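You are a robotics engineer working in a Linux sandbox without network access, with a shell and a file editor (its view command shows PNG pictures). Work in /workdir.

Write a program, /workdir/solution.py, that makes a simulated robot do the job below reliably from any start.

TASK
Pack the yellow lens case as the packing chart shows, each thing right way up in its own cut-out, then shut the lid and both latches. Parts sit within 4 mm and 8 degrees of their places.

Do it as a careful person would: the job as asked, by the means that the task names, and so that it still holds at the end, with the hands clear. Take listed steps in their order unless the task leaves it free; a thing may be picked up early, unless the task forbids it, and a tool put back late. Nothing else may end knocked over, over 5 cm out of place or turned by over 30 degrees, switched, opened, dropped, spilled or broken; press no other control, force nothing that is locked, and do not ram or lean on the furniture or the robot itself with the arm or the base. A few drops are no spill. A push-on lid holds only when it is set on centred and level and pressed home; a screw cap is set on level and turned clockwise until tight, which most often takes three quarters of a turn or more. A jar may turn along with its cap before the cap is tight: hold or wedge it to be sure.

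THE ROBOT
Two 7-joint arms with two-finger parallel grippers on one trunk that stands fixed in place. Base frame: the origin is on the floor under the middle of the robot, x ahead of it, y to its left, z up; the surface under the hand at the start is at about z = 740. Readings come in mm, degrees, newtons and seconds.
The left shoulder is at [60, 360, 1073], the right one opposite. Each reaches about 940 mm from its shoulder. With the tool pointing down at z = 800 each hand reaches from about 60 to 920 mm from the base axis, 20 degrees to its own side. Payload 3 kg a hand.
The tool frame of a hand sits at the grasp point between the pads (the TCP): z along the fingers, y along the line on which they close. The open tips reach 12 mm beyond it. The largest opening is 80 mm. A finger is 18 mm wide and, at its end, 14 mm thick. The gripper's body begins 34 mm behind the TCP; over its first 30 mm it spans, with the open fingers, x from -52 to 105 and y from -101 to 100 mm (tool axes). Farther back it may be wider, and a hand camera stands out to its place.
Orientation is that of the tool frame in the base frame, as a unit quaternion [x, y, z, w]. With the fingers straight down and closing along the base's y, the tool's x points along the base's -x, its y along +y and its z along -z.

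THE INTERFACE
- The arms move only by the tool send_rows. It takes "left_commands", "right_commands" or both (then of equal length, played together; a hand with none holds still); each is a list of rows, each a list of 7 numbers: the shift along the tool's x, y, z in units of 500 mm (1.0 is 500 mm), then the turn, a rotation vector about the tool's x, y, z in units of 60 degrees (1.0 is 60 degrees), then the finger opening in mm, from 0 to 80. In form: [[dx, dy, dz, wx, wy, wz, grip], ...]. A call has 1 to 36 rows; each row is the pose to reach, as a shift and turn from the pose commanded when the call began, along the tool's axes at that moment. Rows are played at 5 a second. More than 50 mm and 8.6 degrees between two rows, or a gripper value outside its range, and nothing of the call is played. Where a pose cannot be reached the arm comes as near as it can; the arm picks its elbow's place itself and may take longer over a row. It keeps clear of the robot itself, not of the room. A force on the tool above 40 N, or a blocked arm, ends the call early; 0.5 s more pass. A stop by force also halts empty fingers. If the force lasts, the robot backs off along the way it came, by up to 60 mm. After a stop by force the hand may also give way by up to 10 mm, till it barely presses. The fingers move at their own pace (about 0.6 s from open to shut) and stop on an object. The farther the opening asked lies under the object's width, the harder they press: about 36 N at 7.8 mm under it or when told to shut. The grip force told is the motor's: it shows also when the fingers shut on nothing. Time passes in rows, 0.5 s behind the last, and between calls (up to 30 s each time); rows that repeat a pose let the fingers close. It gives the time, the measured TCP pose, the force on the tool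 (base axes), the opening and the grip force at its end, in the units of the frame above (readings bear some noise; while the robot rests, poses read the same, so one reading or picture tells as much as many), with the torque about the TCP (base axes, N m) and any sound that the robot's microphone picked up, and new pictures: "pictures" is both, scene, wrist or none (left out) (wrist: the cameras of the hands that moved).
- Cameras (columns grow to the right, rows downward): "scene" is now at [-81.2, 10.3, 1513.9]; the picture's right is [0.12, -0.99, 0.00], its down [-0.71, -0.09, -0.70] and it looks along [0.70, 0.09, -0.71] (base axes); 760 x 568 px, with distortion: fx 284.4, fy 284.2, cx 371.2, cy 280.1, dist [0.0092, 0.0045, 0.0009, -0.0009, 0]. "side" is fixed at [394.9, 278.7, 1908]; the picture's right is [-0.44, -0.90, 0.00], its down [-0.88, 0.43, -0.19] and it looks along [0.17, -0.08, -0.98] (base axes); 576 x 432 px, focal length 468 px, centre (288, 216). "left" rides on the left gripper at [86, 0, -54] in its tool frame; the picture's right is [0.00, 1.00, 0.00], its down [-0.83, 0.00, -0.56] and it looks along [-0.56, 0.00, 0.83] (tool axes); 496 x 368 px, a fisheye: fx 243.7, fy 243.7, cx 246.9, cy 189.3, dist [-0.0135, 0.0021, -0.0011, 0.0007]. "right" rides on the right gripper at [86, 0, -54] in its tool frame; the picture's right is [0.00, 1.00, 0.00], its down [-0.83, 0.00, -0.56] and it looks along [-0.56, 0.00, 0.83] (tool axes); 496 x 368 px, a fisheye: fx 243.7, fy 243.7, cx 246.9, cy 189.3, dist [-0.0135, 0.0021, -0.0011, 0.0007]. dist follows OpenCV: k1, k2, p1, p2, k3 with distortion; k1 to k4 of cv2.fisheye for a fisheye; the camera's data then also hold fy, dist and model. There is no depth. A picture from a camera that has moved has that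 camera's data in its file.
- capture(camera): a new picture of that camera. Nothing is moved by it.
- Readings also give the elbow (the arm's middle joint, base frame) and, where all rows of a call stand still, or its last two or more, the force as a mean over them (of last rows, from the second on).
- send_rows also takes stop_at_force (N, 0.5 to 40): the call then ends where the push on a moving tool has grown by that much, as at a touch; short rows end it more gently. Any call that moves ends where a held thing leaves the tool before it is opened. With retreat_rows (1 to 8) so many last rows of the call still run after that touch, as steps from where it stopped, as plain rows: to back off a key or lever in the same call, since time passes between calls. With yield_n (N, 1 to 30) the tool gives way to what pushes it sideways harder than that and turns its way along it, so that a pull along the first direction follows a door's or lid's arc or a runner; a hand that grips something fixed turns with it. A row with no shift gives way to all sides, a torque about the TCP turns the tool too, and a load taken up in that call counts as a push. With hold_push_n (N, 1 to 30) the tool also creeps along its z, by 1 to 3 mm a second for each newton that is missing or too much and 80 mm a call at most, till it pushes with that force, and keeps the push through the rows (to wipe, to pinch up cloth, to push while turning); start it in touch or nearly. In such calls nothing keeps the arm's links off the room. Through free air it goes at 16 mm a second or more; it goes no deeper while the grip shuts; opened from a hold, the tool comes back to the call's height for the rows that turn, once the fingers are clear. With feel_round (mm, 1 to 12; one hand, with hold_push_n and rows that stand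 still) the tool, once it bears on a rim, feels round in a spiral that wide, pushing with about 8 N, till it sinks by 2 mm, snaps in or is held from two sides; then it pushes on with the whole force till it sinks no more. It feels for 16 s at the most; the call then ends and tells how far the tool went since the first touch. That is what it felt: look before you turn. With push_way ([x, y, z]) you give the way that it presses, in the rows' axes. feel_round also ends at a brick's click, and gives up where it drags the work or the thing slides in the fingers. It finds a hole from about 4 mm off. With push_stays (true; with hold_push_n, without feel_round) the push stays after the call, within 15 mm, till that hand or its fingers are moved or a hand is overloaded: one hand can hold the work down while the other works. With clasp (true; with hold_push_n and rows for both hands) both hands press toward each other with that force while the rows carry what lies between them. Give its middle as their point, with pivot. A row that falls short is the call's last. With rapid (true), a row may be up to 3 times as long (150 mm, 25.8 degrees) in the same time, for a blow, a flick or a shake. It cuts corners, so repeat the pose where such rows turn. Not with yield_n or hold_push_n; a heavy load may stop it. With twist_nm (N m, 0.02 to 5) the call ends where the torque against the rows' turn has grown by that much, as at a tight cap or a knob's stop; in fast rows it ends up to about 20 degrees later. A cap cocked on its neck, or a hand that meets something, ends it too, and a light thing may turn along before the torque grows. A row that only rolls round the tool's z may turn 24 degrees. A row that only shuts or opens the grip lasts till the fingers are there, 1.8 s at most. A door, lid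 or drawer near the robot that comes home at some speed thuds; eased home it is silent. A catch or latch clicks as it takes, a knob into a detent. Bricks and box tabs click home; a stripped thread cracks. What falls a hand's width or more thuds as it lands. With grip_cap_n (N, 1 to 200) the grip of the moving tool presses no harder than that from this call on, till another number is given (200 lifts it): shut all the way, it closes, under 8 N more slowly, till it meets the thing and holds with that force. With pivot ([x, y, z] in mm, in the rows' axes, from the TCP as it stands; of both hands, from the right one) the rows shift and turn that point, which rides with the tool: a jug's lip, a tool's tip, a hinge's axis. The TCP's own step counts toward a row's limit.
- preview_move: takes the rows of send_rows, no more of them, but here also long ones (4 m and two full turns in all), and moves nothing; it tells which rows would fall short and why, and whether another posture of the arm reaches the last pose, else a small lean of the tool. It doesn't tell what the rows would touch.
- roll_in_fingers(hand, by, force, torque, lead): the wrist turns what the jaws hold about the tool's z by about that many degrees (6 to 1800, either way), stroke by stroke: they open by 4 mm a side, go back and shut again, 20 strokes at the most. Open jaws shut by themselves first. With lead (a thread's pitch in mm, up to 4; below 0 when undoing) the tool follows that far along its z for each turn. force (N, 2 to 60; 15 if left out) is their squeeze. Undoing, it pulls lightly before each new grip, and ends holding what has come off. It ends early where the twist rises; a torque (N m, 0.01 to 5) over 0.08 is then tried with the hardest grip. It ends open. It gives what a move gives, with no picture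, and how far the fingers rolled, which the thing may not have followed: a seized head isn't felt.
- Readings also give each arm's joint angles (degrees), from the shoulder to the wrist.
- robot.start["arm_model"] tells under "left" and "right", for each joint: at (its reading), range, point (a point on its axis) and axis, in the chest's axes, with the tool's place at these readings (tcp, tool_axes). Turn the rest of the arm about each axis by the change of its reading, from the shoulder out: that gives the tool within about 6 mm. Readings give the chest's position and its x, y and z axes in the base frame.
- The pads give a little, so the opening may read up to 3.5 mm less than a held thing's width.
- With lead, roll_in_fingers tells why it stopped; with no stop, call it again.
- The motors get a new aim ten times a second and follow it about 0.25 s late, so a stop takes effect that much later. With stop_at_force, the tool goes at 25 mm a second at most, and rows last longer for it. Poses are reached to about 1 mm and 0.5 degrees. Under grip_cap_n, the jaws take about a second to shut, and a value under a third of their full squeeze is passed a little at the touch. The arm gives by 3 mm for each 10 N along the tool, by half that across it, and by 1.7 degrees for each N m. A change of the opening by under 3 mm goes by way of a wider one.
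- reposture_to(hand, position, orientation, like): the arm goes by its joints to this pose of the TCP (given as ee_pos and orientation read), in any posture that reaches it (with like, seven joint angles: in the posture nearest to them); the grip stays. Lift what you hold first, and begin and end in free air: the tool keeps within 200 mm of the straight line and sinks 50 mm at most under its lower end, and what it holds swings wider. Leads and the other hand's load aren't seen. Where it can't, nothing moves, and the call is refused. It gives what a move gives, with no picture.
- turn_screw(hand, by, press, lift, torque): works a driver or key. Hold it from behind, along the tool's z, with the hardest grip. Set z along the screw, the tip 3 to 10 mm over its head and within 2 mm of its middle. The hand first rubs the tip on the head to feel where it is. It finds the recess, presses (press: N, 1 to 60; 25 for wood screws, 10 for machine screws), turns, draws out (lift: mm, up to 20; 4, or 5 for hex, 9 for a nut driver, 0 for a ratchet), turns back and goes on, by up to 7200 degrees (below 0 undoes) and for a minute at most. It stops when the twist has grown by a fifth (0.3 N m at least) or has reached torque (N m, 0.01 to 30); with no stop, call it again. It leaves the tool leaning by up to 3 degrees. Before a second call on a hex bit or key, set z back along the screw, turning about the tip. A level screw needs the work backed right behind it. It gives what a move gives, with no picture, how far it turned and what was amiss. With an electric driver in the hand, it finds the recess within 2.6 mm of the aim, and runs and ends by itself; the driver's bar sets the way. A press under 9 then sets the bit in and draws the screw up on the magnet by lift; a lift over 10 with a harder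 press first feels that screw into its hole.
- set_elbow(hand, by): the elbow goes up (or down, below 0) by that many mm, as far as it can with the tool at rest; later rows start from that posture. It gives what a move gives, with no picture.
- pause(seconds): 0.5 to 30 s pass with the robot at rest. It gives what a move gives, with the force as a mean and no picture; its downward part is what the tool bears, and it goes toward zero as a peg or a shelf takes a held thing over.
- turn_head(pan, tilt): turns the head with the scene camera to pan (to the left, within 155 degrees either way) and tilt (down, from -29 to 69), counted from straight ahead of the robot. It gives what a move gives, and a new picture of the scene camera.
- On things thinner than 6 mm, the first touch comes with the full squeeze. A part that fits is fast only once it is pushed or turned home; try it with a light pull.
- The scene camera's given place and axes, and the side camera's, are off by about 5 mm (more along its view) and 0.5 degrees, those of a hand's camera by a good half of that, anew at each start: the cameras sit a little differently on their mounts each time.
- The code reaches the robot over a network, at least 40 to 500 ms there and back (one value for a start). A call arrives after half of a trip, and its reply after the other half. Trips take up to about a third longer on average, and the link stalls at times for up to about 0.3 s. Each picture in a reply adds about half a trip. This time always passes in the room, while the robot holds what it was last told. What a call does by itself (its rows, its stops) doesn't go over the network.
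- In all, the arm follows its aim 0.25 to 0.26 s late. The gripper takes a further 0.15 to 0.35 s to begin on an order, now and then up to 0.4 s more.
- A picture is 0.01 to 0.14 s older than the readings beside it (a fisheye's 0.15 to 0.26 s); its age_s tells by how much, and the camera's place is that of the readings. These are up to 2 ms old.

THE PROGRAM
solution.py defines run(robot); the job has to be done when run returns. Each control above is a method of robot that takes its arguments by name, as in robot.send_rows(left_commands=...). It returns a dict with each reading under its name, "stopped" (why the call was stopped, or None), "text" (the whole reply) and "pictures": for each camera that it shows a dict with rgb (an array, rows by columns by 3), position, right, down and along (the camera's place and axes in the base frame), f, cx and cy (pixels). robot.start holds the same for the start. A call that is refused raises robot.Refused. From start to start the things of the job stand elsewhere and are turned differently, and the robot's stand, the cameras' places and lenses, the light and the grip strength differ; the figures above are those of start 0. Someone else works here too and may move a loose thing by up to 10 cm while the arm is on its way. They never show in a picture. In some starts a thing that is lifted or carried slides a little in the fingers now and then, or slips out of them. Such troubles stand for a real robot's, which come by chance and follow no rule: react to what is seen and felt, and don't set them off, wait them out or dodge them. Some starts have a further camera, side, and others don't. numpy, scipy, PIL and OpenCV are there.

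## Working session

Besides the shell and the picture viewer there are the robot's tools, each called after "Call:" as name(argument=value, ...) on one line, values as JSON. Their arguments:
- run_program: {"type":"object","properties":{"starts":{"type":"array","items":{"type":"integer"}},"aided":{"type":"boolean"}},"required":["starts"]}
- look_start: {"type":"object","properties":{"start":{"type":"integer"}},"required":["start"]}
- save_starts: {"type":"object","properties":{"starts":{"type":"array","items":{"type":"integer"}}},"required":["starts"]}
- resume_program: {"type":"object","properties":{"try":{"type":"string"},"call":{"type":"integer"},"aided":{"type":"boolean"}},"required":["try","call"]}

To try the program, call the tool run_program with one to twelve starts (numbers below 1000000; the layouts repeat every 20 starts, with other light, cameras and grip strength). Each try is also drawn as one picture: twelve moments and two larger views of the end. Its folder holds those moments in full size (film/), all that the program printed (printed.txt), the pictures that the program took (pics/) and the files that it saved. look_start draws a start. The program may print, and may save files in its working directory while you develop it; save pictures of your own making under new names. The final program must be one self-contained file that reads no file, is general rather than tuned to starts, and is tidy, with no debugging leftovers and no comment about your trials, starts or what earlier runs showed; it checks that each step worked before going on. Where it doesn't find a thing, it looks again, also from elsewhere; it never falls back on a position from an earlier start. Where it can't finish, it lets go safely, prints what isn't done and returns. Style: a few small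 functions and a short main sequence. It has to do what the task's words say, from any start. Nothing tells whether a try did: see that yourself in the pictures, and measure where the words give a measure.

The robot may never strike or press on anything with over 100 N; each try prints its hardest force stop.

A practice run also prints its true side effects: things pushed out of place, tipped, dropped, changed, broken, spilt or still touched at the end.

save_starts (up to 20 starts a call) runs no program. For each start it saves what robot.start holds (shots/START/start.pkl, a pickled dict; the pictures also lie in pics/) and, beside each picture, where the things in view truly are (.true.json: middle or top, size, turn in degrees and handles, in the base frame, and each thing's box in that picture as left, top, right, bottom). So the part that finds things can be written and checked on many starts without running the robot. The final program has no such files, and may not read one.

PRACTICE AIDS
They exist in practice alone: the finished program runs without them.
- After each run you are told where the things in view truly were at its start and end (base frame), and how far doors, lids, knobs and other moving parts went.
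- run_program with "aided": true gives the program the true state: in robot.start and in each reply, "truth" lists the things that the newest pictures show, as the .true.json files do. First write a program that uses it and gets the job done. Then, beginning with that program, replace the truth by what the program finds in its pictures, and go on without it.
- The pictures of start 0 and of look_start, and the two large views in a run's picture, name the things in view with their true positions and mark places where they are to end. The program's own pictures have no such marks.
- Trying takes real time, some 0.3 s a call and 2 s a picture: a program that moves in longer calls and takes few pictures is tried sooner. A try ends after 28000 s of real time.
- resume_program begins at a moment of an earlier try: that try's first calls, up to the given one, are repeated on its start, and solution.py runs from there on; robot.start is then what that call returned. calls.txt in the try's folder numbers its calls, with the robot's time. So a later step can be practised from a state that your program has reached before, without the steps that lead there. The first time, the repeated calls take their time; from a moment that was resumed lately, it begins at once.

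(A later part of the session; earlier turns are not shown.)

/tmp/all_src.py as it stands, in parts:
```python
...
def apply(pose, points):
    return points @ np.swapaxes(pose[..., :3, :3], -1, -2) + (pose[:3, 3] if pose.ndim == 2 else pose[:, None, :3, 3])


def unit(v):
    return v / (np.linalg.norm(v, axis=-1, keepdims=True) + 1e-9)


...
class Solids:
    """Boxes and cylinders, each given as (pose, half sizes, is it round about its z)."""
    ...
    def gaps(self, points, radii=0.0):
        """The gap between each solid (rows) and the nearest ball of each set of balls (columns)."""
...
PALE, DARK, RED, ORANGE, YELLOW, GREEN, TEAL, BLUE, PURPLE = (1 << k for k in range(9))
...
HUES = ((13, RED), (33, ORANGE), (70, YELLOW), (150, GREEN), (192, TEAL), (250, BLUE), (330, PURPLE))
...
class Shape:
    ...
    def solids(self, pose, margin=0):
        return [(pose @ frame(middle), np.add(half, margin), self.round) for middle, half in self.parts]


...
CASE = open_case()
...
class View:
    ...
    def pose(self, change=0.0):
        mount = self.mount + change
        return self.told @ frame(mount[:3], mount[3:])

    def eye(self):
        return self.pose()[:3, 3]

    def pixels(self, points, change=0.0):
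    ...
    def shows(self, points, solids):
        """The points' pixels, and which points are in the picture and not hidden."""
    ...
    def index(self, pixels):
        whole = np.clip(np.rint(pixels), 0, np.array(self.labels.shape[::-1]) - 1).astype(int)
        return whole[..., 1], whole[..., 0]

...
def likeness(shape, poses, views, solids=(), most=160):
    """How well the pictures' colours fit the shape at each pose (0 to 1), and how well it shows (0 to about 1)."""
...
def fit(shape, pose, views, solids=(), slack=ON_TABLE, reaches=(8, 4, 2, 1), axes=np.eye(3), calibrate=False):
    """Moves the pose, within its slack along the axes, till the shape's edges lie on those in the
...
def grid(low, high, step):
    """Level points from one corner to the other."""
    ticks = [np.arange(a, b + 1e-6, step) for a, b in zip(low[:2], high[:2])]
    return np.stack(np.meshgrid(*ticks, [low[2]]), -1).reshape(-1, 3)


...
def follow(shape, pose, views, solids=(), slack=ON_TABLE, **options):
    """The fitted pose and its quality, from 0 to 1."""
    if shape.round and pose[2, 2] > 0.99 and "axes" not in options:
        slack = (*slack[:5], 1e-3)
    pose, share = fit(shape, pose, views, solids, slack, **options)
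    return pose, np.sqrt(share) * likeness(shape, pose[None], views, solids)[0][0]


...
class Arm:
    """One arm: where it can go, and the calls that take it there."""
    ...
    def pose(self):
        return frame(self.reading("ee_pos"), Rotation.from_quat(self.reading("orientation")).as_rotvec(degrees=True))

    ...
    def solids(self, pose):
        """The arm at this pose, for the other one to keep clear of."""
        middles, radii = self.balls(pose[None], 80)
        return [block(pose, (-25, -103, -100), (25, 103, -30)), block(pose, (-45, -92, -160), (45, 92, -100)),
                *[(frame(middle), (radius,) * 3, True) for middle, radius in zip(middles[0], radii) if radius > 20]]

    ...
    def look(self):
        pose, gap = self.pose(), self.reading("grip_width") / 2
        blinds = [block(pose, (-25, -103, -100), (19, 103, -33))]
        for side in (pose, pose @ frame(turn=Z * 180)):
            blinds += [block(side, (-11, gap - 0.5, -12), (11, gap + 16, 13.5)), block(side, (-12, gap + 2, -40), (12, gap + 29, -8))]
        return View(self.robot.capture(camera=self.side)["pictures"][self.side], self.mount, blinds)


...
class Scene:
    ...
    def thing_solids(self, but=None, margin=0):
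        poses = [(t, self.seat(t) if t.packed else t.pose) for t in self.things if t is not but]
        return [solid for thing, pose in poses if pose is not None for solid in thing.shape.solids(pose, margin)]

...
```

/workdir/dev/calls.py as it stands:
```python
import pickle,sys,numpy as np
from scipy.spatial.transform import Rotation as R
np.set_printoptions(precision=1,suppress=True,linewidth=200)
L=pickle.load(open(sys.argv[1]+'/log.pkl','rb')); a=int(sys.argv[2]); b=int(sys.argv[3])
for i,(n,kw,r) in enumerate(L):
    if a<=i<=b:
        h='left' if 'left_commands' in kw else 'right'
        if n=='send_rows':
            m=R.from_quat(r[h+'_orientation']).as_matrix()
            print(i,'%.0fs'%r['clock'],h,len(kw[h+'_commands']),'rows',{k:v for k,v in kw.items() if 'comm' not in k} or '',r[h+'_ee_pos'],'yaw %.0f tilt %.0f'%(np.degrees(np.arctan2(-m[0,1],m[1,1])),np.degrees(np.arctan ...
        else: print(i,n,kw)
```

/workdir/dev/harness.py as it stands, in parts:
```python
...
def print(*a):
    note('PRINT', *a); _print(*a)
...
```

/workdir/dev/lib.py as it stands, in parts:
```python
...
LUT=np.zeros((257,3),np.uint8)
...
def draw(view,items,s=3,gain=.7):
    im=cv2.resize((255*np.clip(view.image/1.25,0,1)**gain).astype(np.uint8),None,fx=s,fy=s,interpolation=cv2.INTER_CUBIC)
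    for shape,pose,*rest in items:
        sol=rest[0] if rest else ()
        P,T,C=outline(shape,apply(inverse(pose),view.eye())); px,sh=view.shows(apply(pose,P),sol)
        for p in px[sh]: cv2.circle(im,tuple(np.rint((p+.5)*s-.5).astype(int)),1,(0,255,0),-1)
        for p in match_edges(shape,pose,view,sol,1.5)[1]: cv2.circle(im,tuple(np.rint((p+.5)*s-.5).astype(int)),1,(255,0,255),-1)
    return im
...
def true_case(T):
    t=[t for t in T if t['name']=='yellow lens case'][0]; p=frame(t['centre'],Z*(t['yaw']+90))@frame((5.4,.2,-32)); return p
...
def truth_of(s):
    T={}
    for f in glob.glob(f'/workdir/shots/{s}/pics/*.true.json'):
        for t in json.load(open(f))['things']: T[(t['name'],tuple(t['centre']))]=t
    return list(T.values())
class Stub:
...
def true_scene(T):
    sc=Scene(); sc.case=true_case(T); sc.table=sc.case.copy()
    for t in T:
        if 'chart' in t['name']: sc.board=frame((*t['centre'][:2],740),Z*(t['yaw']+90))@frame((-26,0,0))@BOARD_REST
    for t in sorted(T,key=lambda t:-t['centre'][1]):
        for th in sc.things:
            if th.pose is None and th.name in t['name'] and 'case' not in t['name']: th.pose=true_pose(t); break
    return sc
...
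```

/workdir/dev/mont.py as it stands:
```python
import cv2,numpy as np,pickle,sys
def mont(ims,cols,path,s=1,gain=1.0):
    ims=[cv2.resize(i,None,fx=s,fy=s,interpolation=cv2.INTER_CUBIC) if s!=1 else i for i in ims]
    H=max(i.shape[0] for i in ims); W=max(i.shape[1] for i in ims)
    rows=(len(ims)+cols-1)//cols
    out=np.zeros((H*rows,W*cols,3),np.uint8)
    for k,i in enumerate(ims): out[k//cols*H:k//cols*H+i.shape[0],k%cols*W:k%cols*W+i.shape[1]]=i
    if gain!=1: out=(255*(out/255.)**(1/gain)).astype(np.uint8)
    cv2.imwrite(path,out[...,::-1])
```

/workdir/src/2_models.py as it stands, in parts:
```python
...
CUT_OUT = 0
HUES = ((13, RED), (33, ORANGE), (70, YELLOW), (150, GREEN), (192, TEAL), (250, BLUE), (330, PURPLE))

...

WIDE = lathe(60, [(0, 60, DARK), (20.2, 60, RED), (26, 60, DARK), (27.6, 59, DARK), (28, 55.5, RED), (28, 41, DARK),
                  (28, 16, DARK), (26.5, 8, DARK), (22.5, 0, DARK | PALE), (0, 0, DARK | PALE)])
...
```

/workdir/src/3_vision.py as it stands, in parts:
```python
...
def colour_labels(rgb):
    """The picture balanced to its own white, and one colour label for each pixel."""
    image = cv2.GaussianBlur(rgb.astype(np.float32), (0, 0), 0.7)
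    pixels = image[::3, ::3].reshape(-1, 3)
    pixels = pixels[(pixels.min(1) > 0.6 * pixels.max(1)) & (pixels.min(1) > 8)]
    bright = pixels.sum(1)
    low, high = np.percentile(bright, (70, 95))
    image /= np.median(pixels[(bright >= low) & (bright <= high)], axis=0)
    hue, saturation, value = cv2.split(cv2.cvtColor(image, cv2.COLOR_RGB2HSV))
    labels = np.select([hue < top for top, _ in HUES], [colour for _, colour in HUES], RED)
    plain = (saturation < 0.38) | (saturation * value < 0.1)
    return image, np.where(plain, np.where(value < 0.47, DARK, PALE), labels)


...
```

```bash
cd /workdir; cat runs/009_start26/notes.txt | cut -c1-220| head -90; echo; cat runs/009_start21/notes.txt | cut -c1-220
```

```text
#22 33s case 0.91 [562.6  48.  741.6] [-0.  -0.  -0.1] [array([-1.5,  1.8,  3.9, -0.1, -0.1,  0.1]), array([-0. ,  1.1, -0.8, -0.2, -0.1, -0. ])]
#35 55s find wide lens 395 0.58 [  78.7 -269.4   30. ]
#35 55s find fisheye lens 129 0.68 [-130.9  190.3   25. ]
#35 55s find air blower 145 0.80 [  56.1 -403.6   43. ]
#35 55s find battery 713 0.92 [ 122.2 -484.7   27. ]
#35 55s find battery 657 0.92 [176.8 416.7  27. ]
#35 55s find filter wallet 299 0.85 [ 54.5 242.8  29. ]
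#35 55s find lens brush 123 0.51 [-30.7 212.1  11. ]
#35 55s find card holder 87 0.19 [ -65.7 -363.2   23. ]
#35 55s find portrait lens 1399 0.74 [ 11.7 316.6  38. ]
#35 55s find flash unit 1578 0.76 [ -54.6 -282.2   37. ]
#49 106s find card holder 120 0.46 [ -65.5 -362.8   23. ]
#66 142s find card holder 108 0.52 [ -65.2 -363.5   23. ]
#66 142s plan air blower right w42 pick[y15 t0 o64 n2 c1] place[y29 t0 o48 n2 c9]
#71 162s follow air blower 0.90 0.16 0.86 [ 0.1  1.  -0. ]
#71 162s follow wide lens 0.81 0.20 0.54 [-0.5  0.2 -0. ]
#71 162s follow card holder 0.75 0.15 0.73 [-1.7  0.3 -0. ]
#71 162s follow battery 0.96 0.14 0.87 [ 0.5  0.9 -0. ]
#71 162s follow flash unit 0.95 0.16 0.90 [ 0.4  0.2 -0. ]
#73 167s grasp air blower 0.88 [ 0.2  1.  -0. ] [-0.5 -0.7  0.1]
#75 171s width 37.20 42.00
#80 179s held air blower 0.81 [ 1.4  0.1 -1.2] [ 0.   0.8 -0. ]
#80 179s case True [0.4 0.1 0. ] [-0.  -0.  -0.1]
#88 187s STOP stopped in row 8 (right hand): the force on the tool changed by as much as was asked; the commanded pose now lies on the row's line, as far along as t
#88 187s in 47.08 10.00 23.48 stopped in row 8 (right hand): the force on the tool changed by as much as was asked; the commanded pose now lies on the row's line, as far along as the tool got
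#90 189s held air blower 0.80 [-0.   0.2  0.3] [ 0.  -0.1 -0. ]
#90 189s case True [-0.2 -0.3 -0. ] [-0.  -0.  -0.2]
#97 196s STOP stopped in row 8 (right hand): the force on the tool changed by as much as was asked; the commanded pose now lies on the row's line, as far along as t
#97 196s in 46.88 10.00 23.48 stopped in row 8 (right hand): the force on the tool changed by as much as was asked; the commanded pose now lies on the row's line, as far along as the tool got
#99 198s held air blower 0.80 [0.2 0.3 0.4] [-0.2 -0.2 -0. ]
#99 198s case True [ 0.6 -1.  -0. ] [-0.  -0.  -0.3]
#103 204s STOP stopped in row 18 (right hand): the force on the tool changed by as much as was asked; the commanded pose now lies on the row's line, as far along as 
#103 204s in 17.36 10.00 23.48 stopped in row 18 (right hand): the force on the tool changed by as much as was asked; the commanded pose now lies on the row's line, as far along as the tool got
#106 208s seated air blower 0.77 [ 0.3 -0.3 -0.6] [ 0.1 -0.1 -0. ]
#106 208s plan fisheye lens left w45 pick[y177 t-9 o67 n2 c4] place[y-15 t-10 o51 n2 c4]
#111 217s follow fisheye lens 0.84 0.32 0.68 [-0.8 -0.2  0. ]
#113 223s grasp fisheye lens 0.50 [-1.3  0.2  0. ] [ 1.5 -0.4  0.3]
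#115 227s width 44.10 45.00
#120 237s held fisheye lens 0.76 [ 2.7  0.7 -1.3] [ 0.4  0.7 -0.1]
#120 237s case True [-0.8  0.7 -0. ] [-0.  -0.  -0.1]
#128 245s STOP stopped in row 7 (left hand): the force on the tool changed by as much as was asked; the commanded pose now lies on the row's line, as far along as th
#128 245s in 48.87 36.00 36.32 stopped in row 7 (left hand): the force on the tool changed by as much as was asked; the commanded pose now lies on the row's line, as far along as the tool got
#130 246s held fisheye lens 0.78 [ 0.2  0.1 -0.1] [-0.1  0.1  0. ]
#130 246s case True [ 0.1 -0.   0. ] [-0.  -0.   0.3]
#136 253s in 37.17 36.00 36.32 None
#139 256s seated fisheye lens 0.55 [-1.8  0.6  1.5] [-0.2  0.5  0. ]
#139 256s plan portrait lens left w50 pick[y-32 t0 o72 n2 c1] place[y0 t0 o56 n2 c5]
#142 261s follow portrait lens 0.82 0.37 0.78 [0.5 0.8 0. ]
#142 261s follow lens brush 0.73 0.16 0.50 [ 0.2  0.6 -0. ]
#142 261s follow battery 0.95 0.13 0.92 [ 0.7 -0.3  0. ]
#144 267s grasp portrait lens 0.57 [ 0.1 -0.3  0. ] [ 0.2 -0.6  0.2]
#145 270s width 48.80 50.00
#150 278s held portrait lens 0.67 [-0.3  0.1  0. ] [-0.  -0.2 -0. ]
#150 278s case True [-0.1  0.1  0. ] [-0.  -0.  -0.2]
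#154 286s STOP stopped in row 17 (left hand): the force on the tool changed by as much as was asked; the commanded pose now lies on the row's line, as far along as t
#154 286s in 15.99 16.00 15.94 stopped in row 17 (left hand): the force on the tool changed by as much as was asked; the commanded pose now lies on the row's line, as far along as the tool got
#157 289s seated portrait lens 0.41 [-0.5  0.6  1. ] [-0.6 -0.3  0. ]
#170 309s find portrait lens 753 0.19 [-204.7 -191.4   38. ]
#184 332s find portrait lens 954 0.46 [375.5 559.8  38. ]
#200 360s find portrait lens 899 0.44 [375.8 559.8  38. ]
#200 360s PRINT Trying again: not found: portrait lens.
#212 384s find portrait lens 722 0.29 [-120.   -35.7   38. ]
#226 408s find portrait lens 911 0.39 [377.2 560.2  38. ]
#243 434s find portrait lens 923 0.39 [377.2 560.2  38. ]
#243 434s PRINT Trying again: not found: portrait lens.
#255 458s find portrait lens 718 0.30 [-120.4  -37.1   38. ]
#269 483s find portrait lens 899 0.41 [375.3 558.2  38. ]
#285 510s find portrait lens 934 0.41 [375.3 558.2  38. ]
#285 510s PRINT Trying again: not found: portrait lens.
#297 532s find portrait lens 738 0.30 [-112.6 -115.9   38. ]
#311 554s find portrait lens 919 0.40 [375.3 557.6  38. ]
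#328 582s find portrait lens 913 0.40 [375.3 557.6  38. ]
#328 582s PRINT Trying again: not found: portrait lens.
#328 582s PRINT Not done: not found: portrait lens.
#330 590s cpu 233.56

#23 41s case 0.93 [563.2 -51.5 738.9] [ 0.  -0.   0.1] [array([-1.8,  2.1,  8.3,  0.3,  0.4, -0.2]), array([ 0.4,  0.3,  5.4, -0.2, -0.3, -0.2])]
#36 68s find wide lens 382 0.49 [  29.6 -214.6   30. ]
#36 68s find fisheye lens 133 0.65 [-62.6 226.1  25. ]
#36 68s find air blower 134 0.65 [  -9.7 -317.9   43. ]
#36 68s find battery 466 0.95 [ 13.6 248.4  27. ]
#36 68s find battery 438 0.87 [-136.5 -168.2   27. ]
#36 68s find filter wallet 383 0.86 [-130.7  289.8   29. ]
#36 68s find lens brush 106 0.56 [-149.6  125.5   11. ]
#36 68s find card holder 103 0.37 [ -94.7 -297.5   23. ]
#36 68s find portrait lens 1381 0.73 [154.  288.2  38. ]
#36 68s find flash unit 1523 0.75 [ 161.  -223.4   37. ]
#50 123s find wide lens 223 0.50 [  29.4 -214.6   30. ]
#50 123s find card holder 105 0.37 [ -94.9 -297.1   23. ]
#66 177s find card holder 96 0.39 [ -94.7 -295.6   23. ]
#66 177s PRINT Not done: not found: card holder.
#68 195s cpu 185.52
```

```bash
cd /workdir; cat >> dev/lib.py <<'E'
def load_log(run):
    L=pickle.load(open(f'/workdir/runs/{run}/log.pkl','rb'))
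    return L
def pic_of(r,cam=None):
    p=r['pictures']; p=p[cam] if cam else next(iter(p.values()))
    return dict(p,rgb=cv2.imdecode(p['rgb'],1))
class Replay:
    class Refused(Exception): pass
    def __init__(s,L):
        s.L=L; s.i=0; s.start=dict(L[0][2],pictures={k:pic_of(L[0][2],k) for k in L[0][2]['pictures']})
def view_at(L,i,mounts):
    n,kw,r=L[i]; side=kw['camera']
    rb=Stub(L[0][2]); rb.capture=lambda camera:{'pictures':{camera:pic_of(r,camera)}}
    arm=Arm(rb,side); arm.mount=mounts[side]
    j=i
    while f'{side}_ee_pos' not in L[j][2]: j-=1
    arm.reply=L[j][2]; v=arm.look(); v.arm=arm; v.i=i; v.truth=r.get('truth'); return v
def captures(L): return [i for i,(n,kw,r) in enumerate(L) if n=='capture']
def calibrated(L):
    m={'left':np.zeros(6),'right':np.zeros(6)}
    vs=[view_at(L,i,m) for i in captures(L)[:6]]
    T=[t for v in vs for t in v.truth]
    case,q=follow(CASE,true_case(T),vs,slack=(10,10,2,1e-3,1e-3,5),reaches=(8,4,2,1,1),calibrate=True)
    return m,case
def all_truth(L,upto):
    T={}
    for n,kw,r in L[:upto+1]:
        for t in r.get('truth') or []: T[(t['name'],t['centre'][1]>0 if 'batt' in t['name'] else 0)]=t
    return list(T.values())
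def crop(view,im,pt,s=3,r=90):
    c=np.rint(view.pixels(pt)*s).astype(int); im=cv2.copyMakeBorder(im,r,r,r,r,0)
    c=np.clip(c,0,np.array(im.shape[1::-1])-2*r-1)
    return im[c[1]:c[1]+2*r,c[0]:c[0]+2*r]
def save(name,rows):
    w=max(sum(i.shape[1] for i in r) for r in rows)
    R=[np.hstack(r) for r in rows if len(r)]
    cv2.imwrite(name,np.vstack([cv2.copyMakeBorder(r,0,0,0,w-r.shape[1],0) for r in R])[...,::-1])
E
cat > /tmp/t14.py <<'E'
exec(open('/workdir/dev/lib.py').read())
rows=[]
for run,name in (('009_start21','card holder'),('009_start26','card holder'),('009_start21','wide lens')):
    L=load_log(run); m,case=calibrated(L); sc=true_scene(all_truth(L,66)); th=[t for t in sc.things if t.name==name][0]
    a,b=[],[]
    for i in [c for c in captures(L) if c<67]:
        v=view_at(L,i,m); sol=sc.solids(th)
        (s,),(seen,)=likeness(th.shape,th.pose[None],[v],sol)
        if seen>0.03:
            p,sh=fit(th.shape,th.pose,[v],sol); print(run,name,i,'%.2f %.2f %.2f'%(s,seen,sh),(p-th.pose)[:3,3])
            a.append(crop(v,draw(v,[(th.shape,th.pose,sol)]),th.pose[:3,3])); b.append(crop(v,cv2.resize(LUT[v.labels],None,fx=3,fy=3,interpolation=0),th.pose[:3,3]))
    rows+=[a[:7],b[:7]]
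save('/tmp/a.png',rows)
E
python3 /tmp/t14.py
```

```text
009_start21 card holder 6 0.47 0.07 0.38 [ 4.08 -1.99 -0.  ]
009_start21 card holder 17 0.34 0.10 0.24 [ 2.31  0.01 -0.  ]
009_start21 card holder 20 0.95 0.06 0.62 [ 1.   -1.68 -0.  ]
009_start21 card holder 23 0.35 0.08 0.25 [ 4.36 -9.52  0.  ]
009_start21 card holder 26 0.96 0.07 0.70 [-1.03  1.62 -0.  ]
009_start21 card holder 29 0.50 0.12 0.61 [-0.93 -1.12 -0.  ]
009_start21 card holder 36 0.31 0.04 0.49 [-6.48 -0.81  0.  ]
009_start21 card holder 39 0.42 0.08 0.45 [-1.52  7.88 -0.  ]
009_start21 card holder 47 0.43 0.10 0.48 [-1.09  4.45 -0.  ]
009_start21 card holder 50 0.67 0.11 0.67 [-1.69  1.5  -0.  ]
009_start21 card holder 53 0.43 0.11 0.64 [-1.44 -2.08 -0.  ]
009_start21 card holder 57 0.78 0.12 0.35 [-1.07  1.69 -0.  ]
009_start26 card holder 16 0.42 0.05 0.43 [-8.6  -1.55 -0.  ]
009_start26 card holder 22 0.42 0.04 0.50 [-2.96  9.6  -0.  ]
009_start26 card holder 25 0.95 0.07 0.48 [-0.37 -0.06 -0.  ]
009_start26 card holder 28 0.62 0.10 0.81 [ 0.02  0.02 -0.  ]
009_start26 card holder 38 0.36 0.06 0.55 [-0.1  -4.13 -0.  ]
009_start26 card holder 46 0.63 0.10 0.85 [-0.06 -1.85 -0.  ]
009_start26 card holder 49 0.75 0.11 0.87 [-0.16  0.1  -0.  ]
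009_start26 card holder 52 0.55 0.08 0.58 [ 0.69 -0.28 -0.  ]
009_start26 card holder 56 0.79 0.15 0.91 [ 0.52 -1.01 -0.  ]
009_start21 wide lens 6 0.70 0.15 0.59 [ 0.37  1.9  -0.  ]
009_start21 wide lens 9 0.48 0.07 0.48 [ 1.14  2.21 -0.  ]
009_start21 wide lens 12 0.77 0.07 0.48 [-1.    1.48  0.  ]
009_start21 wide lens 17 0.63 0.15 0.42 [-0.11  3.14 -0.  ]
009_start21 wide lens 20 0.61 0.13 0.49 [0.84 0.42 0.  ]
009_start21 wide lens 23 0.58 0.13 0.54 [-0.57  2.29 -0.  ]
009_start21 wide lens 26 0.61 0.13 0.46 [-0.25  0.92 -0.  ]
009_start21 wide lens 29 0.62 0.13 0.39 [ 1.83  1.04 -0.  ]
009_start21 wide lens 33 0.29 0.05 0.39 [-0.74  8.44 -0.  ]
009_start21 wide lens 39 0.65 0.11 0.54 [-0.73  2.25 -0.  ]
009_start21 wide lens 50 0.63 0.08 0.48 [-0.13 -0.6  -0.  ]
009_start21 wide lens 53 0.62 0.13 0.38 [ 1.29  1.55 -0.  ]
009_start21 wide lens 57 0.71 0.13 0.47 [-1.79  1.59 -0.  ]
009_start21 wide lens 62 0.32 0.10 0.20 [ 2.52  2.99 -0.  ]
```

View /tmp/a.png

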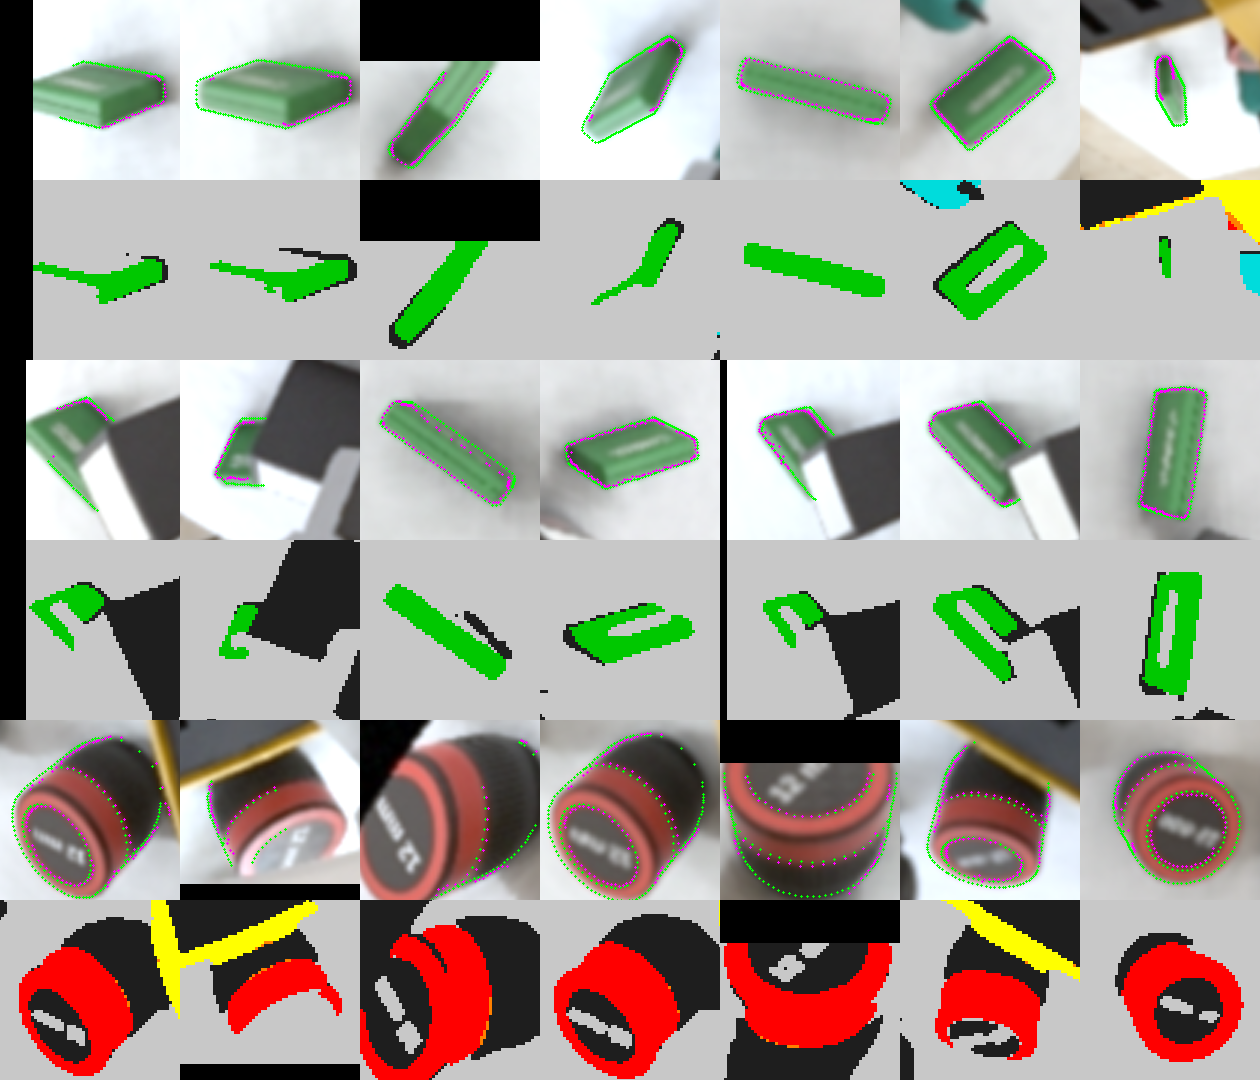

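```bash
cd /workdir; cat > /tmp/t15.py <<'E'
exec(open('/workdir/dev/lib.py').read())
names={RED:'red',ORANGE:'orange',GREEN:'green',TEAL:'teal',BLUE:'blue',PURPLE:'purple',DARK:'dark',PALE:'pale',YELLOW:'yellow'}
D={k:[] for k in names}; BG=[]
def eat(v,sc):
    hsv=cv2.cvtColor(v.image,cv2.COLOR_RGB2HSV)
    for th in sc.things:
        if th.pose is None: continue
        sk=th.shape.skin; P=apply(th.pose,sk[:,:3]); N=sk[:,3:6]@th.pose[:3,:3].T
        px,sh=v.shows(P,sc.solids(th,3)); sh&=(unit(v.eye()-P)*N).sum(1)>0.4
        if np.linalg.norm(v.eye()-th.pose[:3,3])>450: continue
        for c in names: D[c].append(hsv[v.index(px[sh&(sk[:,6]==c)])])
    P=apply(sc.table,grid((-200,-580,0),(480,580),12)); px,sh=v.shows(P,[(p,np.add(h,10),r) for p,h,r in sc.solids()]); sh&=Solids(sc.solids()).gaps(P[:,None]).min(0)>12
    BG.append(hsv[v.index(px[sh])])
for run in ('009_start21','009_start26'):
    L=load_log(run); m,case=calibrated(L); sc=true_scene(all_truth(L,66))
    for i in [c for c in captures(L) if c<67]: eat(view_at(L,i,m),sc)
for s in range(20):
    d=pickle.load(open(f'/workdir/shots/{s}/start.pkl','rb')); sc=true_scene(truth_of(s))
    for side in ('left','right'):
        rb=Stub(d); rb.capture=lambda camera:{'pictures':d['pictures']}; eat(Arm(rb,side).look(),sc)
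for c,n in names.items():
    A=np.vstack(D[c])
    if len(A): 
        h=(A[:,0]+30)%360-30; print(n,len(A),'hue',np.percentile(h[A[:,1]>.2],(2,10,50,90,98)).round(),'sat',np.percentile(A[:,1],(2,5,10,25,50,90)),'val',np.percentile(A[:,2],(2,10,50,90,98)))
A=np.vstack(BG); print(len(A),np.percentile(A[:,2],(0.1,1,5,50)))
lo=0
for top,c in HUES:
    k=(A[:,0]>=lo)&(A[:,0]<top); lo=top; print(names[c],k.sum(),[(t,int((A[k,1]>t).sum())) for t in (.1,.15,.2,.25,.3,.38)])
E
python3 /tmp/t15.py
```

```text
red 1977 hue [-1.  2.  3.  5.  8.] sat [0.2  0.27 0.39 0.59 0.67 0.77] val [0.35 0.45 0.66 0.82 0.92]
orange 1343 hue [19. 20. 23. 27. 32.] sat [0.22 0.39 0.52 0.7  0.79 0.87] val [0.42 0.56 0.86 1.06 1.2 ]
green 606 hue [110. 118. 124. 129. 143.] sat [0.15 0.21 0.27 0.37 0.47 0.53] val [0.31 0.39 0.6  0.79 0.94]
teal 1258 hue [167. 171. 174. 177. 178.] sat [0.16 0.28 0.41 0.59 0.67 0.71] val [0.22 0.34 0.46 0.69 0.78]
blue 1408 hue [217. 218. 220. 222. 224.] sat [0.1  0.17 0.3  0.48 0.58 0.7 ] val [0.21 0.45 0.65 0.82 0.92]
purple 1066 hue [ 39. 271. 276. 283. 298.] sat [0.1  0.12 0.17 0.34 0.49 0.55] val [0.24 0.33 0.58 0.76 0.84]
dark 5234 hue [  1.   3.   8. 177. 226.] sat [0.01 0.01 0.02 0.05 0.11 0.57] val [0.1  0.17 0.33 0.69 0.88]
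pale 1462 hue [29. 29. 30. 30. 30.] sat [0.01 0.01 0.01 0.02 0.03 0.08] val [0.34 0.53 0.94 1.17 1.29]
115254 [0.3  0.55 0.67 0.96]
red 2826 [(0.1, 302), (0.15, 284), (0.2, 274), (0.25, 258), (0.3, 250), (0.38, 231)]
orange 18435 [(0.1, 2026), (0.15, 781), (0.2, 483), (0.25, 413), (0.3, 382), (0.38, 338)]
yellow 17517 [(0.1, 1542), (0.15, 854), (0.2, 605), (0.25, 518), (0.3, 451), (0.38, 363)]
green 6505 [(0.1, 267), (0.15, 241), (0.2, 227), (0.25, 195), (0.3, 158), (0.38, 81)]
teal 10272 [(0.1, 0), (0.15, 0), (0.2, 0), (0.25, 0), (0.3, 0), (0.38, 0)]
blue 52768 [(0.1, 3056), (0.15, 159), (0.2, 0), (0.25, 0), (0.3, 0), (0.38, 0)]
purple 4425 [(0.1, 455), (0.15, 426), (0.2, 387), (0.25, 352), (0.3, 300), (0.38, 189)]
```

```bash
cd /workdir; python3 - <<'E'
p='src/2_models.py'; s=open(p).read()
s=s.replace("HUES = ((13, RED), (33, ORANGE), (70, YELLOW), (150, GREEN), (192, TEAL), (250, BLUE), (330, PURPLE))",
"""# Each colour's hues end at this angle, and it counts as plain below this saturation.
HUES = ((13, RED, 0.24), (33, ORANGE, 0.38), (70, YELLOW, 0.38), (150, GREEN, 0.19), (192, TEAL, 0.24), (250, BLUE, 0.28),
        (330, PURPLE, 0.19), (361, RED, 0.24))""")
s=s.replace("(26, 60, DARK), (27.6, 59, DARK), (28, 55.5, RED)","(26, 60, RED | DARK), (27.6, 59, RED | DARK), (28, 55.5, RED)")
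open(p,'w').write(s)
p='src/3_vision.py'; s=open(p).read()
s=s.replace("""    labels = np.select([hue < top for top, _ in HUES], [colour for _, colour in HUES], RED)
    plain = (saturation < 0.38) | (saturation * value < 0.1)
    return image, np.where(plain, np.where(value < 0.47, DARK, PALE), labels)""",
"""    tops, colours, least = map(np.array, zip(*HUES))
    band = np.searchsorted(tops, hue)
    plain = (saturation < least[band]) | (saturation * value < 0.09)
    return image, np.where(plain, np.where(value < 0.47, DARK, PALE), colours[band])""")
open(p,'w').write(s)
E
cat > /tmp/t16.py <<'E'
exec(open('/workdir/dev/lib.py').read())
run=sys.argv[1]; L=load_log(run); m,case=calibrated(L); rows=[[],[]]
for i in map(int,sys.argv[2:]):
    v=view_at(L,i,m); T=all_truth(L,i); sc=true_scene(T)
    items=[(t.shape,t.pose,sc.thing_solids(t)+sc.solids()[:1]) for t in sc.things if t.pose is not None]+[(CASE,sc.case,sc.thing_solids())]
    rows[0].append(draw(v,items,2)[::1,150:-150]); rows[1].append(cv2.resize(LUT[v.labels],None,fx=2,fy=2,interpolation=0)[:,150:-150])
save('/tmp/a.png',rows)
E
python3 /tmp/t16.py 009_start26 113 157; python3 /tmp/t14.py | awk '{print $2,$4,$5,$6,$7}' | tr '\n' ';'; python3 dev/calls.py runs/009_start26 66 139 | cut -c1-170
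```

```text
card 6 0.88 0.07 0.89;card 17 0.87 0.10 0.86;card 20 0.95 0.06 0.88;card 23 0.80 0.08 0.77;card 26 0.96 0.07 0.92;card 29 0.88 0.12 0.89;card 36 0.72 0.04 0.88;card 39 0.89 0.08 0.92;card 47 0.89 0.10 0.89;card 50 0.88 0.11 0.92;card 53 0.83 0.11 0.92;card 57 0.94 0.12 0.92;card 16 0.69 0.05 0.70;card 22 0.80 0.04 0.69;card 25 0.96 0.07 0.85;card 28 0.90 0.10 0.92;card 38 0.79 0.06 0.79;card 46 0.84 0.10 0.87;card 49 0.96 0.11 0.92;card 52 0.88 0.08 0.92;card 56 0.88 0.15 0.92;wide 6 0.81 0.16 0.78;wide 9 0.60 0.07 0.53;wide 12 0.90 0.09 0.50;wide 17 0.80 0.17 0.64;wide 20 0.81 0.15 0.47;wide 23 0.75 0.14 0.69;wide 26 0.78 0.14 0.55;wide 29 0.75 0.14 0.57;wide 33 0.56 0.05 0.43;wide 39 0.78 0.12 0.68;wide 50 0.74 0.09 0.57;wide 53 0.80 0.14 0.58;wide 57 0.79 0.14 0.62;wide 62 0.48 0.10 0.30;66 capture {'camera': 'left'}
67 reposture_to {'hand': 'left', 'position': [435.5947271935938, 425.74417127149223, 1019.8709179252386], 'orientation': [-0.1221707861857623, 0.9891125314908772, -0.0100
68 reposture_to {'hand': 'left', 'position': [420.1, 468.02978390086895, 1071.6356433091346], 'orientation': [0.0, 1.0, 0.0, 6.123233995736766e-17], 'like': [-16.68899117
69 reposture_to {'hand': 'right', 'position': [527.0456000112762, -363.12638510425177, 985.4817971954716], 'orientation': [-0.07511260419351506, 0.9971750581975405, -1.29
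70 reposture_to {'hand': 'right', 'position': [618.7132571637985, -355.5459585372124, 911.6356433837605], 'orientation': [-0.13917310070186883, 0.9902680687778576, -2.290
71 capture {'camera': 'right'}
72 167s right 24 rows {'stop_at_force': 5.0} [618.4, -355.3, 799.7] yaw 16 tilt 0 F [-0.2, 0.2, 0.1] w 64.1 
73 capture {'camera': 'right'}
74 168s right 1 rows  [619.4, -354.0, 800.1] yaw 16 tilt -0 F [0.4, -0.1, -0.4] w 64.1 
75 171s right 5 rows {'grip_cap_n': 30} [619.5, -353.9, 800.2] yaw 16 tilt -0 F [-0.5, 0.1, 0.2] w 37.2 
76 173s right 7 rows  [617.8, -351.9, 911.1] yaw 16 tilt -0 F [-0.7, -0.6, -0.3] w 37.2 
77 reposture_to {'hand': 'right', 'position': [613.311453875353, -195.87745454599843, 911.6356442226752], 'orientation': [-0.20301673675546136, 0.9791752675579396, -3.320
78 reposture_to {'hand': 'right', 'position': [608.4593713536017, -57.03005602354845, 911.6356448648339], 'orientation': [-0.2581896998970079, 0.9660942391232283, -5.9810
79 179s right 9 rows {'stop_at_force': 5.0} [607.6, -57.5, 867.1] yaw 30 tilt -0 F [0.7, 0.1, -0.3] w 37.2 
80 capture {'camera': 'right'}
81 181s right 2 rows  [609.6, -55.8, 863.5] yaw 30 tilt -1 F [-0.6, -0.2, 0.1] w 37.2 
82 181s right 1 rows  [609.6, -57.1, 862.0] yaw 30 tilt -1 F [0.5, -0.4, -0.2] w 37.2 
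83 182s right 1 rows  [611.1, -57.0, 863.3] yaw 29 tilt -1 F [0.0, -0.3, -0.9] w 37.2 
84 183s right 1 rows  [610.6, -55.9, 862.8] yaw 30 tilt -1 F [-0.5, -0.4, -0.4] w 37.2 
85 184s right 1 rows  [609.6, -56.0, 862.9] yaw 30 tilt -1 F [0.5, -0.3, 0.1] w 37.2 
86 184s right 1 rows  [610.7, -56.1, 862.6] yaw 29 tilt -1 F [-0.2, -0.3, -0.7] w 37.2 
87 185s right 1 rows  [610.5, -56.0, 863.4] yaw 30 tilt -1 F [0.2, 0.1, -0.2] w 37.2 
88 187s right 19 rows {'stop_at_force': 5} [610.7, -56.2, 846.1] yaw 30 tilt -1 F [0.2, 0.2, 0.1] w 37.2 stopped in row 8 (right hand): the force on the tool changed by a
89 189s right 5 rows {'stop_at_force': 5.0} [610.1, -56.3, 868.0] yaw 30 tilt -1 F [-0.2, 0.0, -0.6] w 37.2 
90 capture {'camera': 'right'}
91 190s right 2 rows  [609.3, -56.6, 863.6] yaw 30 tilt -1 F [-0.7, -0.6, 0.1] w 37.2 
92 191s right 1 rows  [609.1, -56.7, 863.5] yaw 30 tilt -1 F [0.1, -0.2, -0.9] w 37.2 
93 192s right 1 rows  [611.0, -56.1, 863.8] yaw 30 tilt -1 F [-0.9, 1.3, 0.0] w 37.2 
94 192s right 1 rows  [610.2, -57.3, 863.0] yaw 30 tilt -1 F [1.0, -0.3, 0.1] w 37.2 
95 193s right 1 rows  [610.2, -57.2, 863.1] yaw 30 tilt -1 F [-0.5, 0.0, -0.5] w 37.2 
96 194s right 1 rows  [610.2, -56.5, 862.9] yaw 29 tilt -1 F [0.1, 0.1, -1.0] w 37.2 
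97 196s right 19 rows {'stop_at_force': 5} [610.4, -55.8, 846.0] yaw 30 tilt -1 F [-0.6, -0.3, -0.8] w 37.2 stopped in row 8 (right hand): the force on the tool changed b
98 198s right 5 rows {'stop_at_force': 5.0} [610.0, -56.7, 866.8] yaw 30 tilt -0 F [0.0, -0.9, 0.2] w 37.2 
99 capture {'camera': 'right'}
100 199s right 2 rows  [609.6, -58.2, 863.3] yaw 30 tilt -0 F [-0.5, 0.1, 0.6] w 37.2 
101 200s right 1 rows  [610.3, -58.3, 862.7] yaw 29 tilt -1 F [-0.8, 0.2, -1.1] w 37.2 
102 200s right 1 rows  [610.4, -58.2, 862.9] yaw 30 tilt -1 F [0.9, -0.4, -0.2] w 37.2 
103 204s right 19 rows {'stop_at_force': 5} [608.8, -57.8, 816.4] yaw 30 tilt -1 F [-0.2, 0.2, 1.1] w 37.2 stopped in row 18 (right hand): the force on the tool changed b
104 206s right 3 rows  [608.8, -57.8, 816.4] yaw 30 tilt -1 F [-0.6, -0.5, 0.5] w 47.8 
105 208s right 6 rows  [607.8, -56.7, 911.8] yaw 30 tilt 0 F [-0.5, 0.2, -0.2] w 47.8 
106 capture {'camera': 'right'}
107 reposture_to {'hand': 'right', 'position': [513.6914079016739, -215.09136229543824, 991.6356440869843], 'orientation': [-0.12943272093188837, 0.9915882061746821, -1.1
108 reposture_to {'hand': 'right', 'position': [420.1, -371.97021609913105, 1071.6356433091346], 'orientation': [0.0, 1.0, 0.0, 6.123233995736766e-17], 'like': [-1.920315
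109 reposture_to {'hand': 'left', 'position': [426.4614034428111, 342.41223287167566, 977.5731337880519], 'orientation': [0.7625394531523784, 0.6451803976514782, -0.03641
110 reposture_to {'hand': 'left', 'position': [431.7322805811403, 238.32911916177258, 899.6356258991549], 'orientation': [0.9960429729604912, -0.01738599577682777, -0.087
111 capture {'camera': 'left'}
112 223s left 24 rows {'stop_at_force': 5.0} [432.4, 237.7, 787.9] yaw 178 tilt -10 F [0.4, 0.1, -0.8] w 66.9 
113 capture {'camera': 'left'}
114 224s left 1 rows  [430.2, 238.8, 787.9] yaw 178 tilt -10 F [-0.6, 0.2, -0.1] w 66.9 
115 227s left 5 rows {'grip_cap_n': 30} [430.2, 238.7, 787.9] yaw 178 tilt -10 F [-0.1, -0.1, -0.8] w 44.1 
116 229s left 7 rows  [434.2, 237.6, 900.1] yaw 178 tilt -10 F [0.0, 0.1, -1.9] w 44.1 
117 reposture_to {'hand': 'left', 'position': [522.9293212478087, 114.51209525442596, 899.6356303508004], 'orientation': [0.73783385413599, 0.6693318093359149, -0.0645522
118 reposture_to {'hand': 'left', 'position': [608.5724148630052, -0.5658765618234999, 899.6356344812968], 'orientation': [0.13096413369763946, 0.9875486089518019, -0.011
119 237s left 9 rows {'stop_at_force': 5.0} [608.2, -1.7, 857.3] yaw -15 tilt -10 F [0.8, -0.3, -0.5] w 44.1 
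120 capture {'camera': 'left'}
121 238s left 2 rows  [608.8, -1.8, 852.9] yaw -15 tilt -11 F [0.1, 0.2, -1.6] w 44.1 
122 239s left 1 rows  [609.2, -0.8, 851.5] yaw -15 tilt -11 F [-0.5, 0.3, -1.6] w 44.1 
123 240s left 1 rows  [609.2, -0.9, 850.6] yaw -15 tilt -11 F [0.9, -0.5, -1.6] w 44.1 
124 241s left 1 rows  [610.1, -1.0, 851.1] yaw -15 tilt -11 F [0.1, -0.2, -1.2] w 44.1 
125 241s left 1 rows  [609.1, -1.0, 850.5] yaw -15 tilt -11 F [0.4, -0.1, -1.9] w 44.1 
126 242s left 1 rows  [610.6, -0.6, 850.4] yaw -15 tilt -11 F [0.3, 1.3, -1.2] w 44.1 
127 243s left 1 rows  [609.8, -2.0, 851.9] yaw -15 tilt -11 F [0.4, 0.2, -1.5] w 44.1 
128 245s left 10 rows {'stop_at_force': 5} [610.8, -1.8, 836.0] yaw -15 tilt -11 F [0.5, 0.7, -0.7] w 44.1 stopped in row 7 (left hand): the force on the tool changed by 
129 246s left 4 rows {'stop_at_force': 5.0} [611.0, -2.8, 856.4] yaw -15 tilt -10 F [-0.2, -0.6, -1.7] w 44.1 
130 capture {'camera': 'left'}
131 248s left 2 rows  [610.9, -1.8, 852.3] yaw -15 tilt -10 F [0.0, -0.7, -1.5] w 44.1 
132 248s left 1 rows  [609.1, -1.8, 851.5] yaw -15 tilt -11 F [0.1, -0.3, -0.9] w 44.1 
133 249s left 1 rows  [610.4, -0.3, 850.3] yaw -15 tilt -11 F [0.3, 0.6, -2.1] w 44.1 
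134 250s left 1 rows  [609.9, -1.4, 850.9] yaw -15 tilt -10 F [0.4, 0.1, -1.9] w 44.1 
135 251s left 1 rows  [610.0, -1.3, 851.0] yaw -14 tilt -11 F [0.3, 0.5, -1.0] w 44.1 
136 253s left 10 rows {'stop_at_force': 5} [608.9, 0.1, 824.3] yaw -14 tilt -11 F [-0.1, 1.0, 1.9] w 44.1 
137 255s left 3 rows  [607.8, 0.4, 822.4] yaw -14 tilt -11 F [0.2, -0.5, 0.5] w 51.2 
138 256s left 5 rows  [607.8, -2.3, 900.5] yaw -14 tilt -10 F [-0.5, 1.0, -0.3] w 51.2 
139 capture {'camera': 'left'}
```

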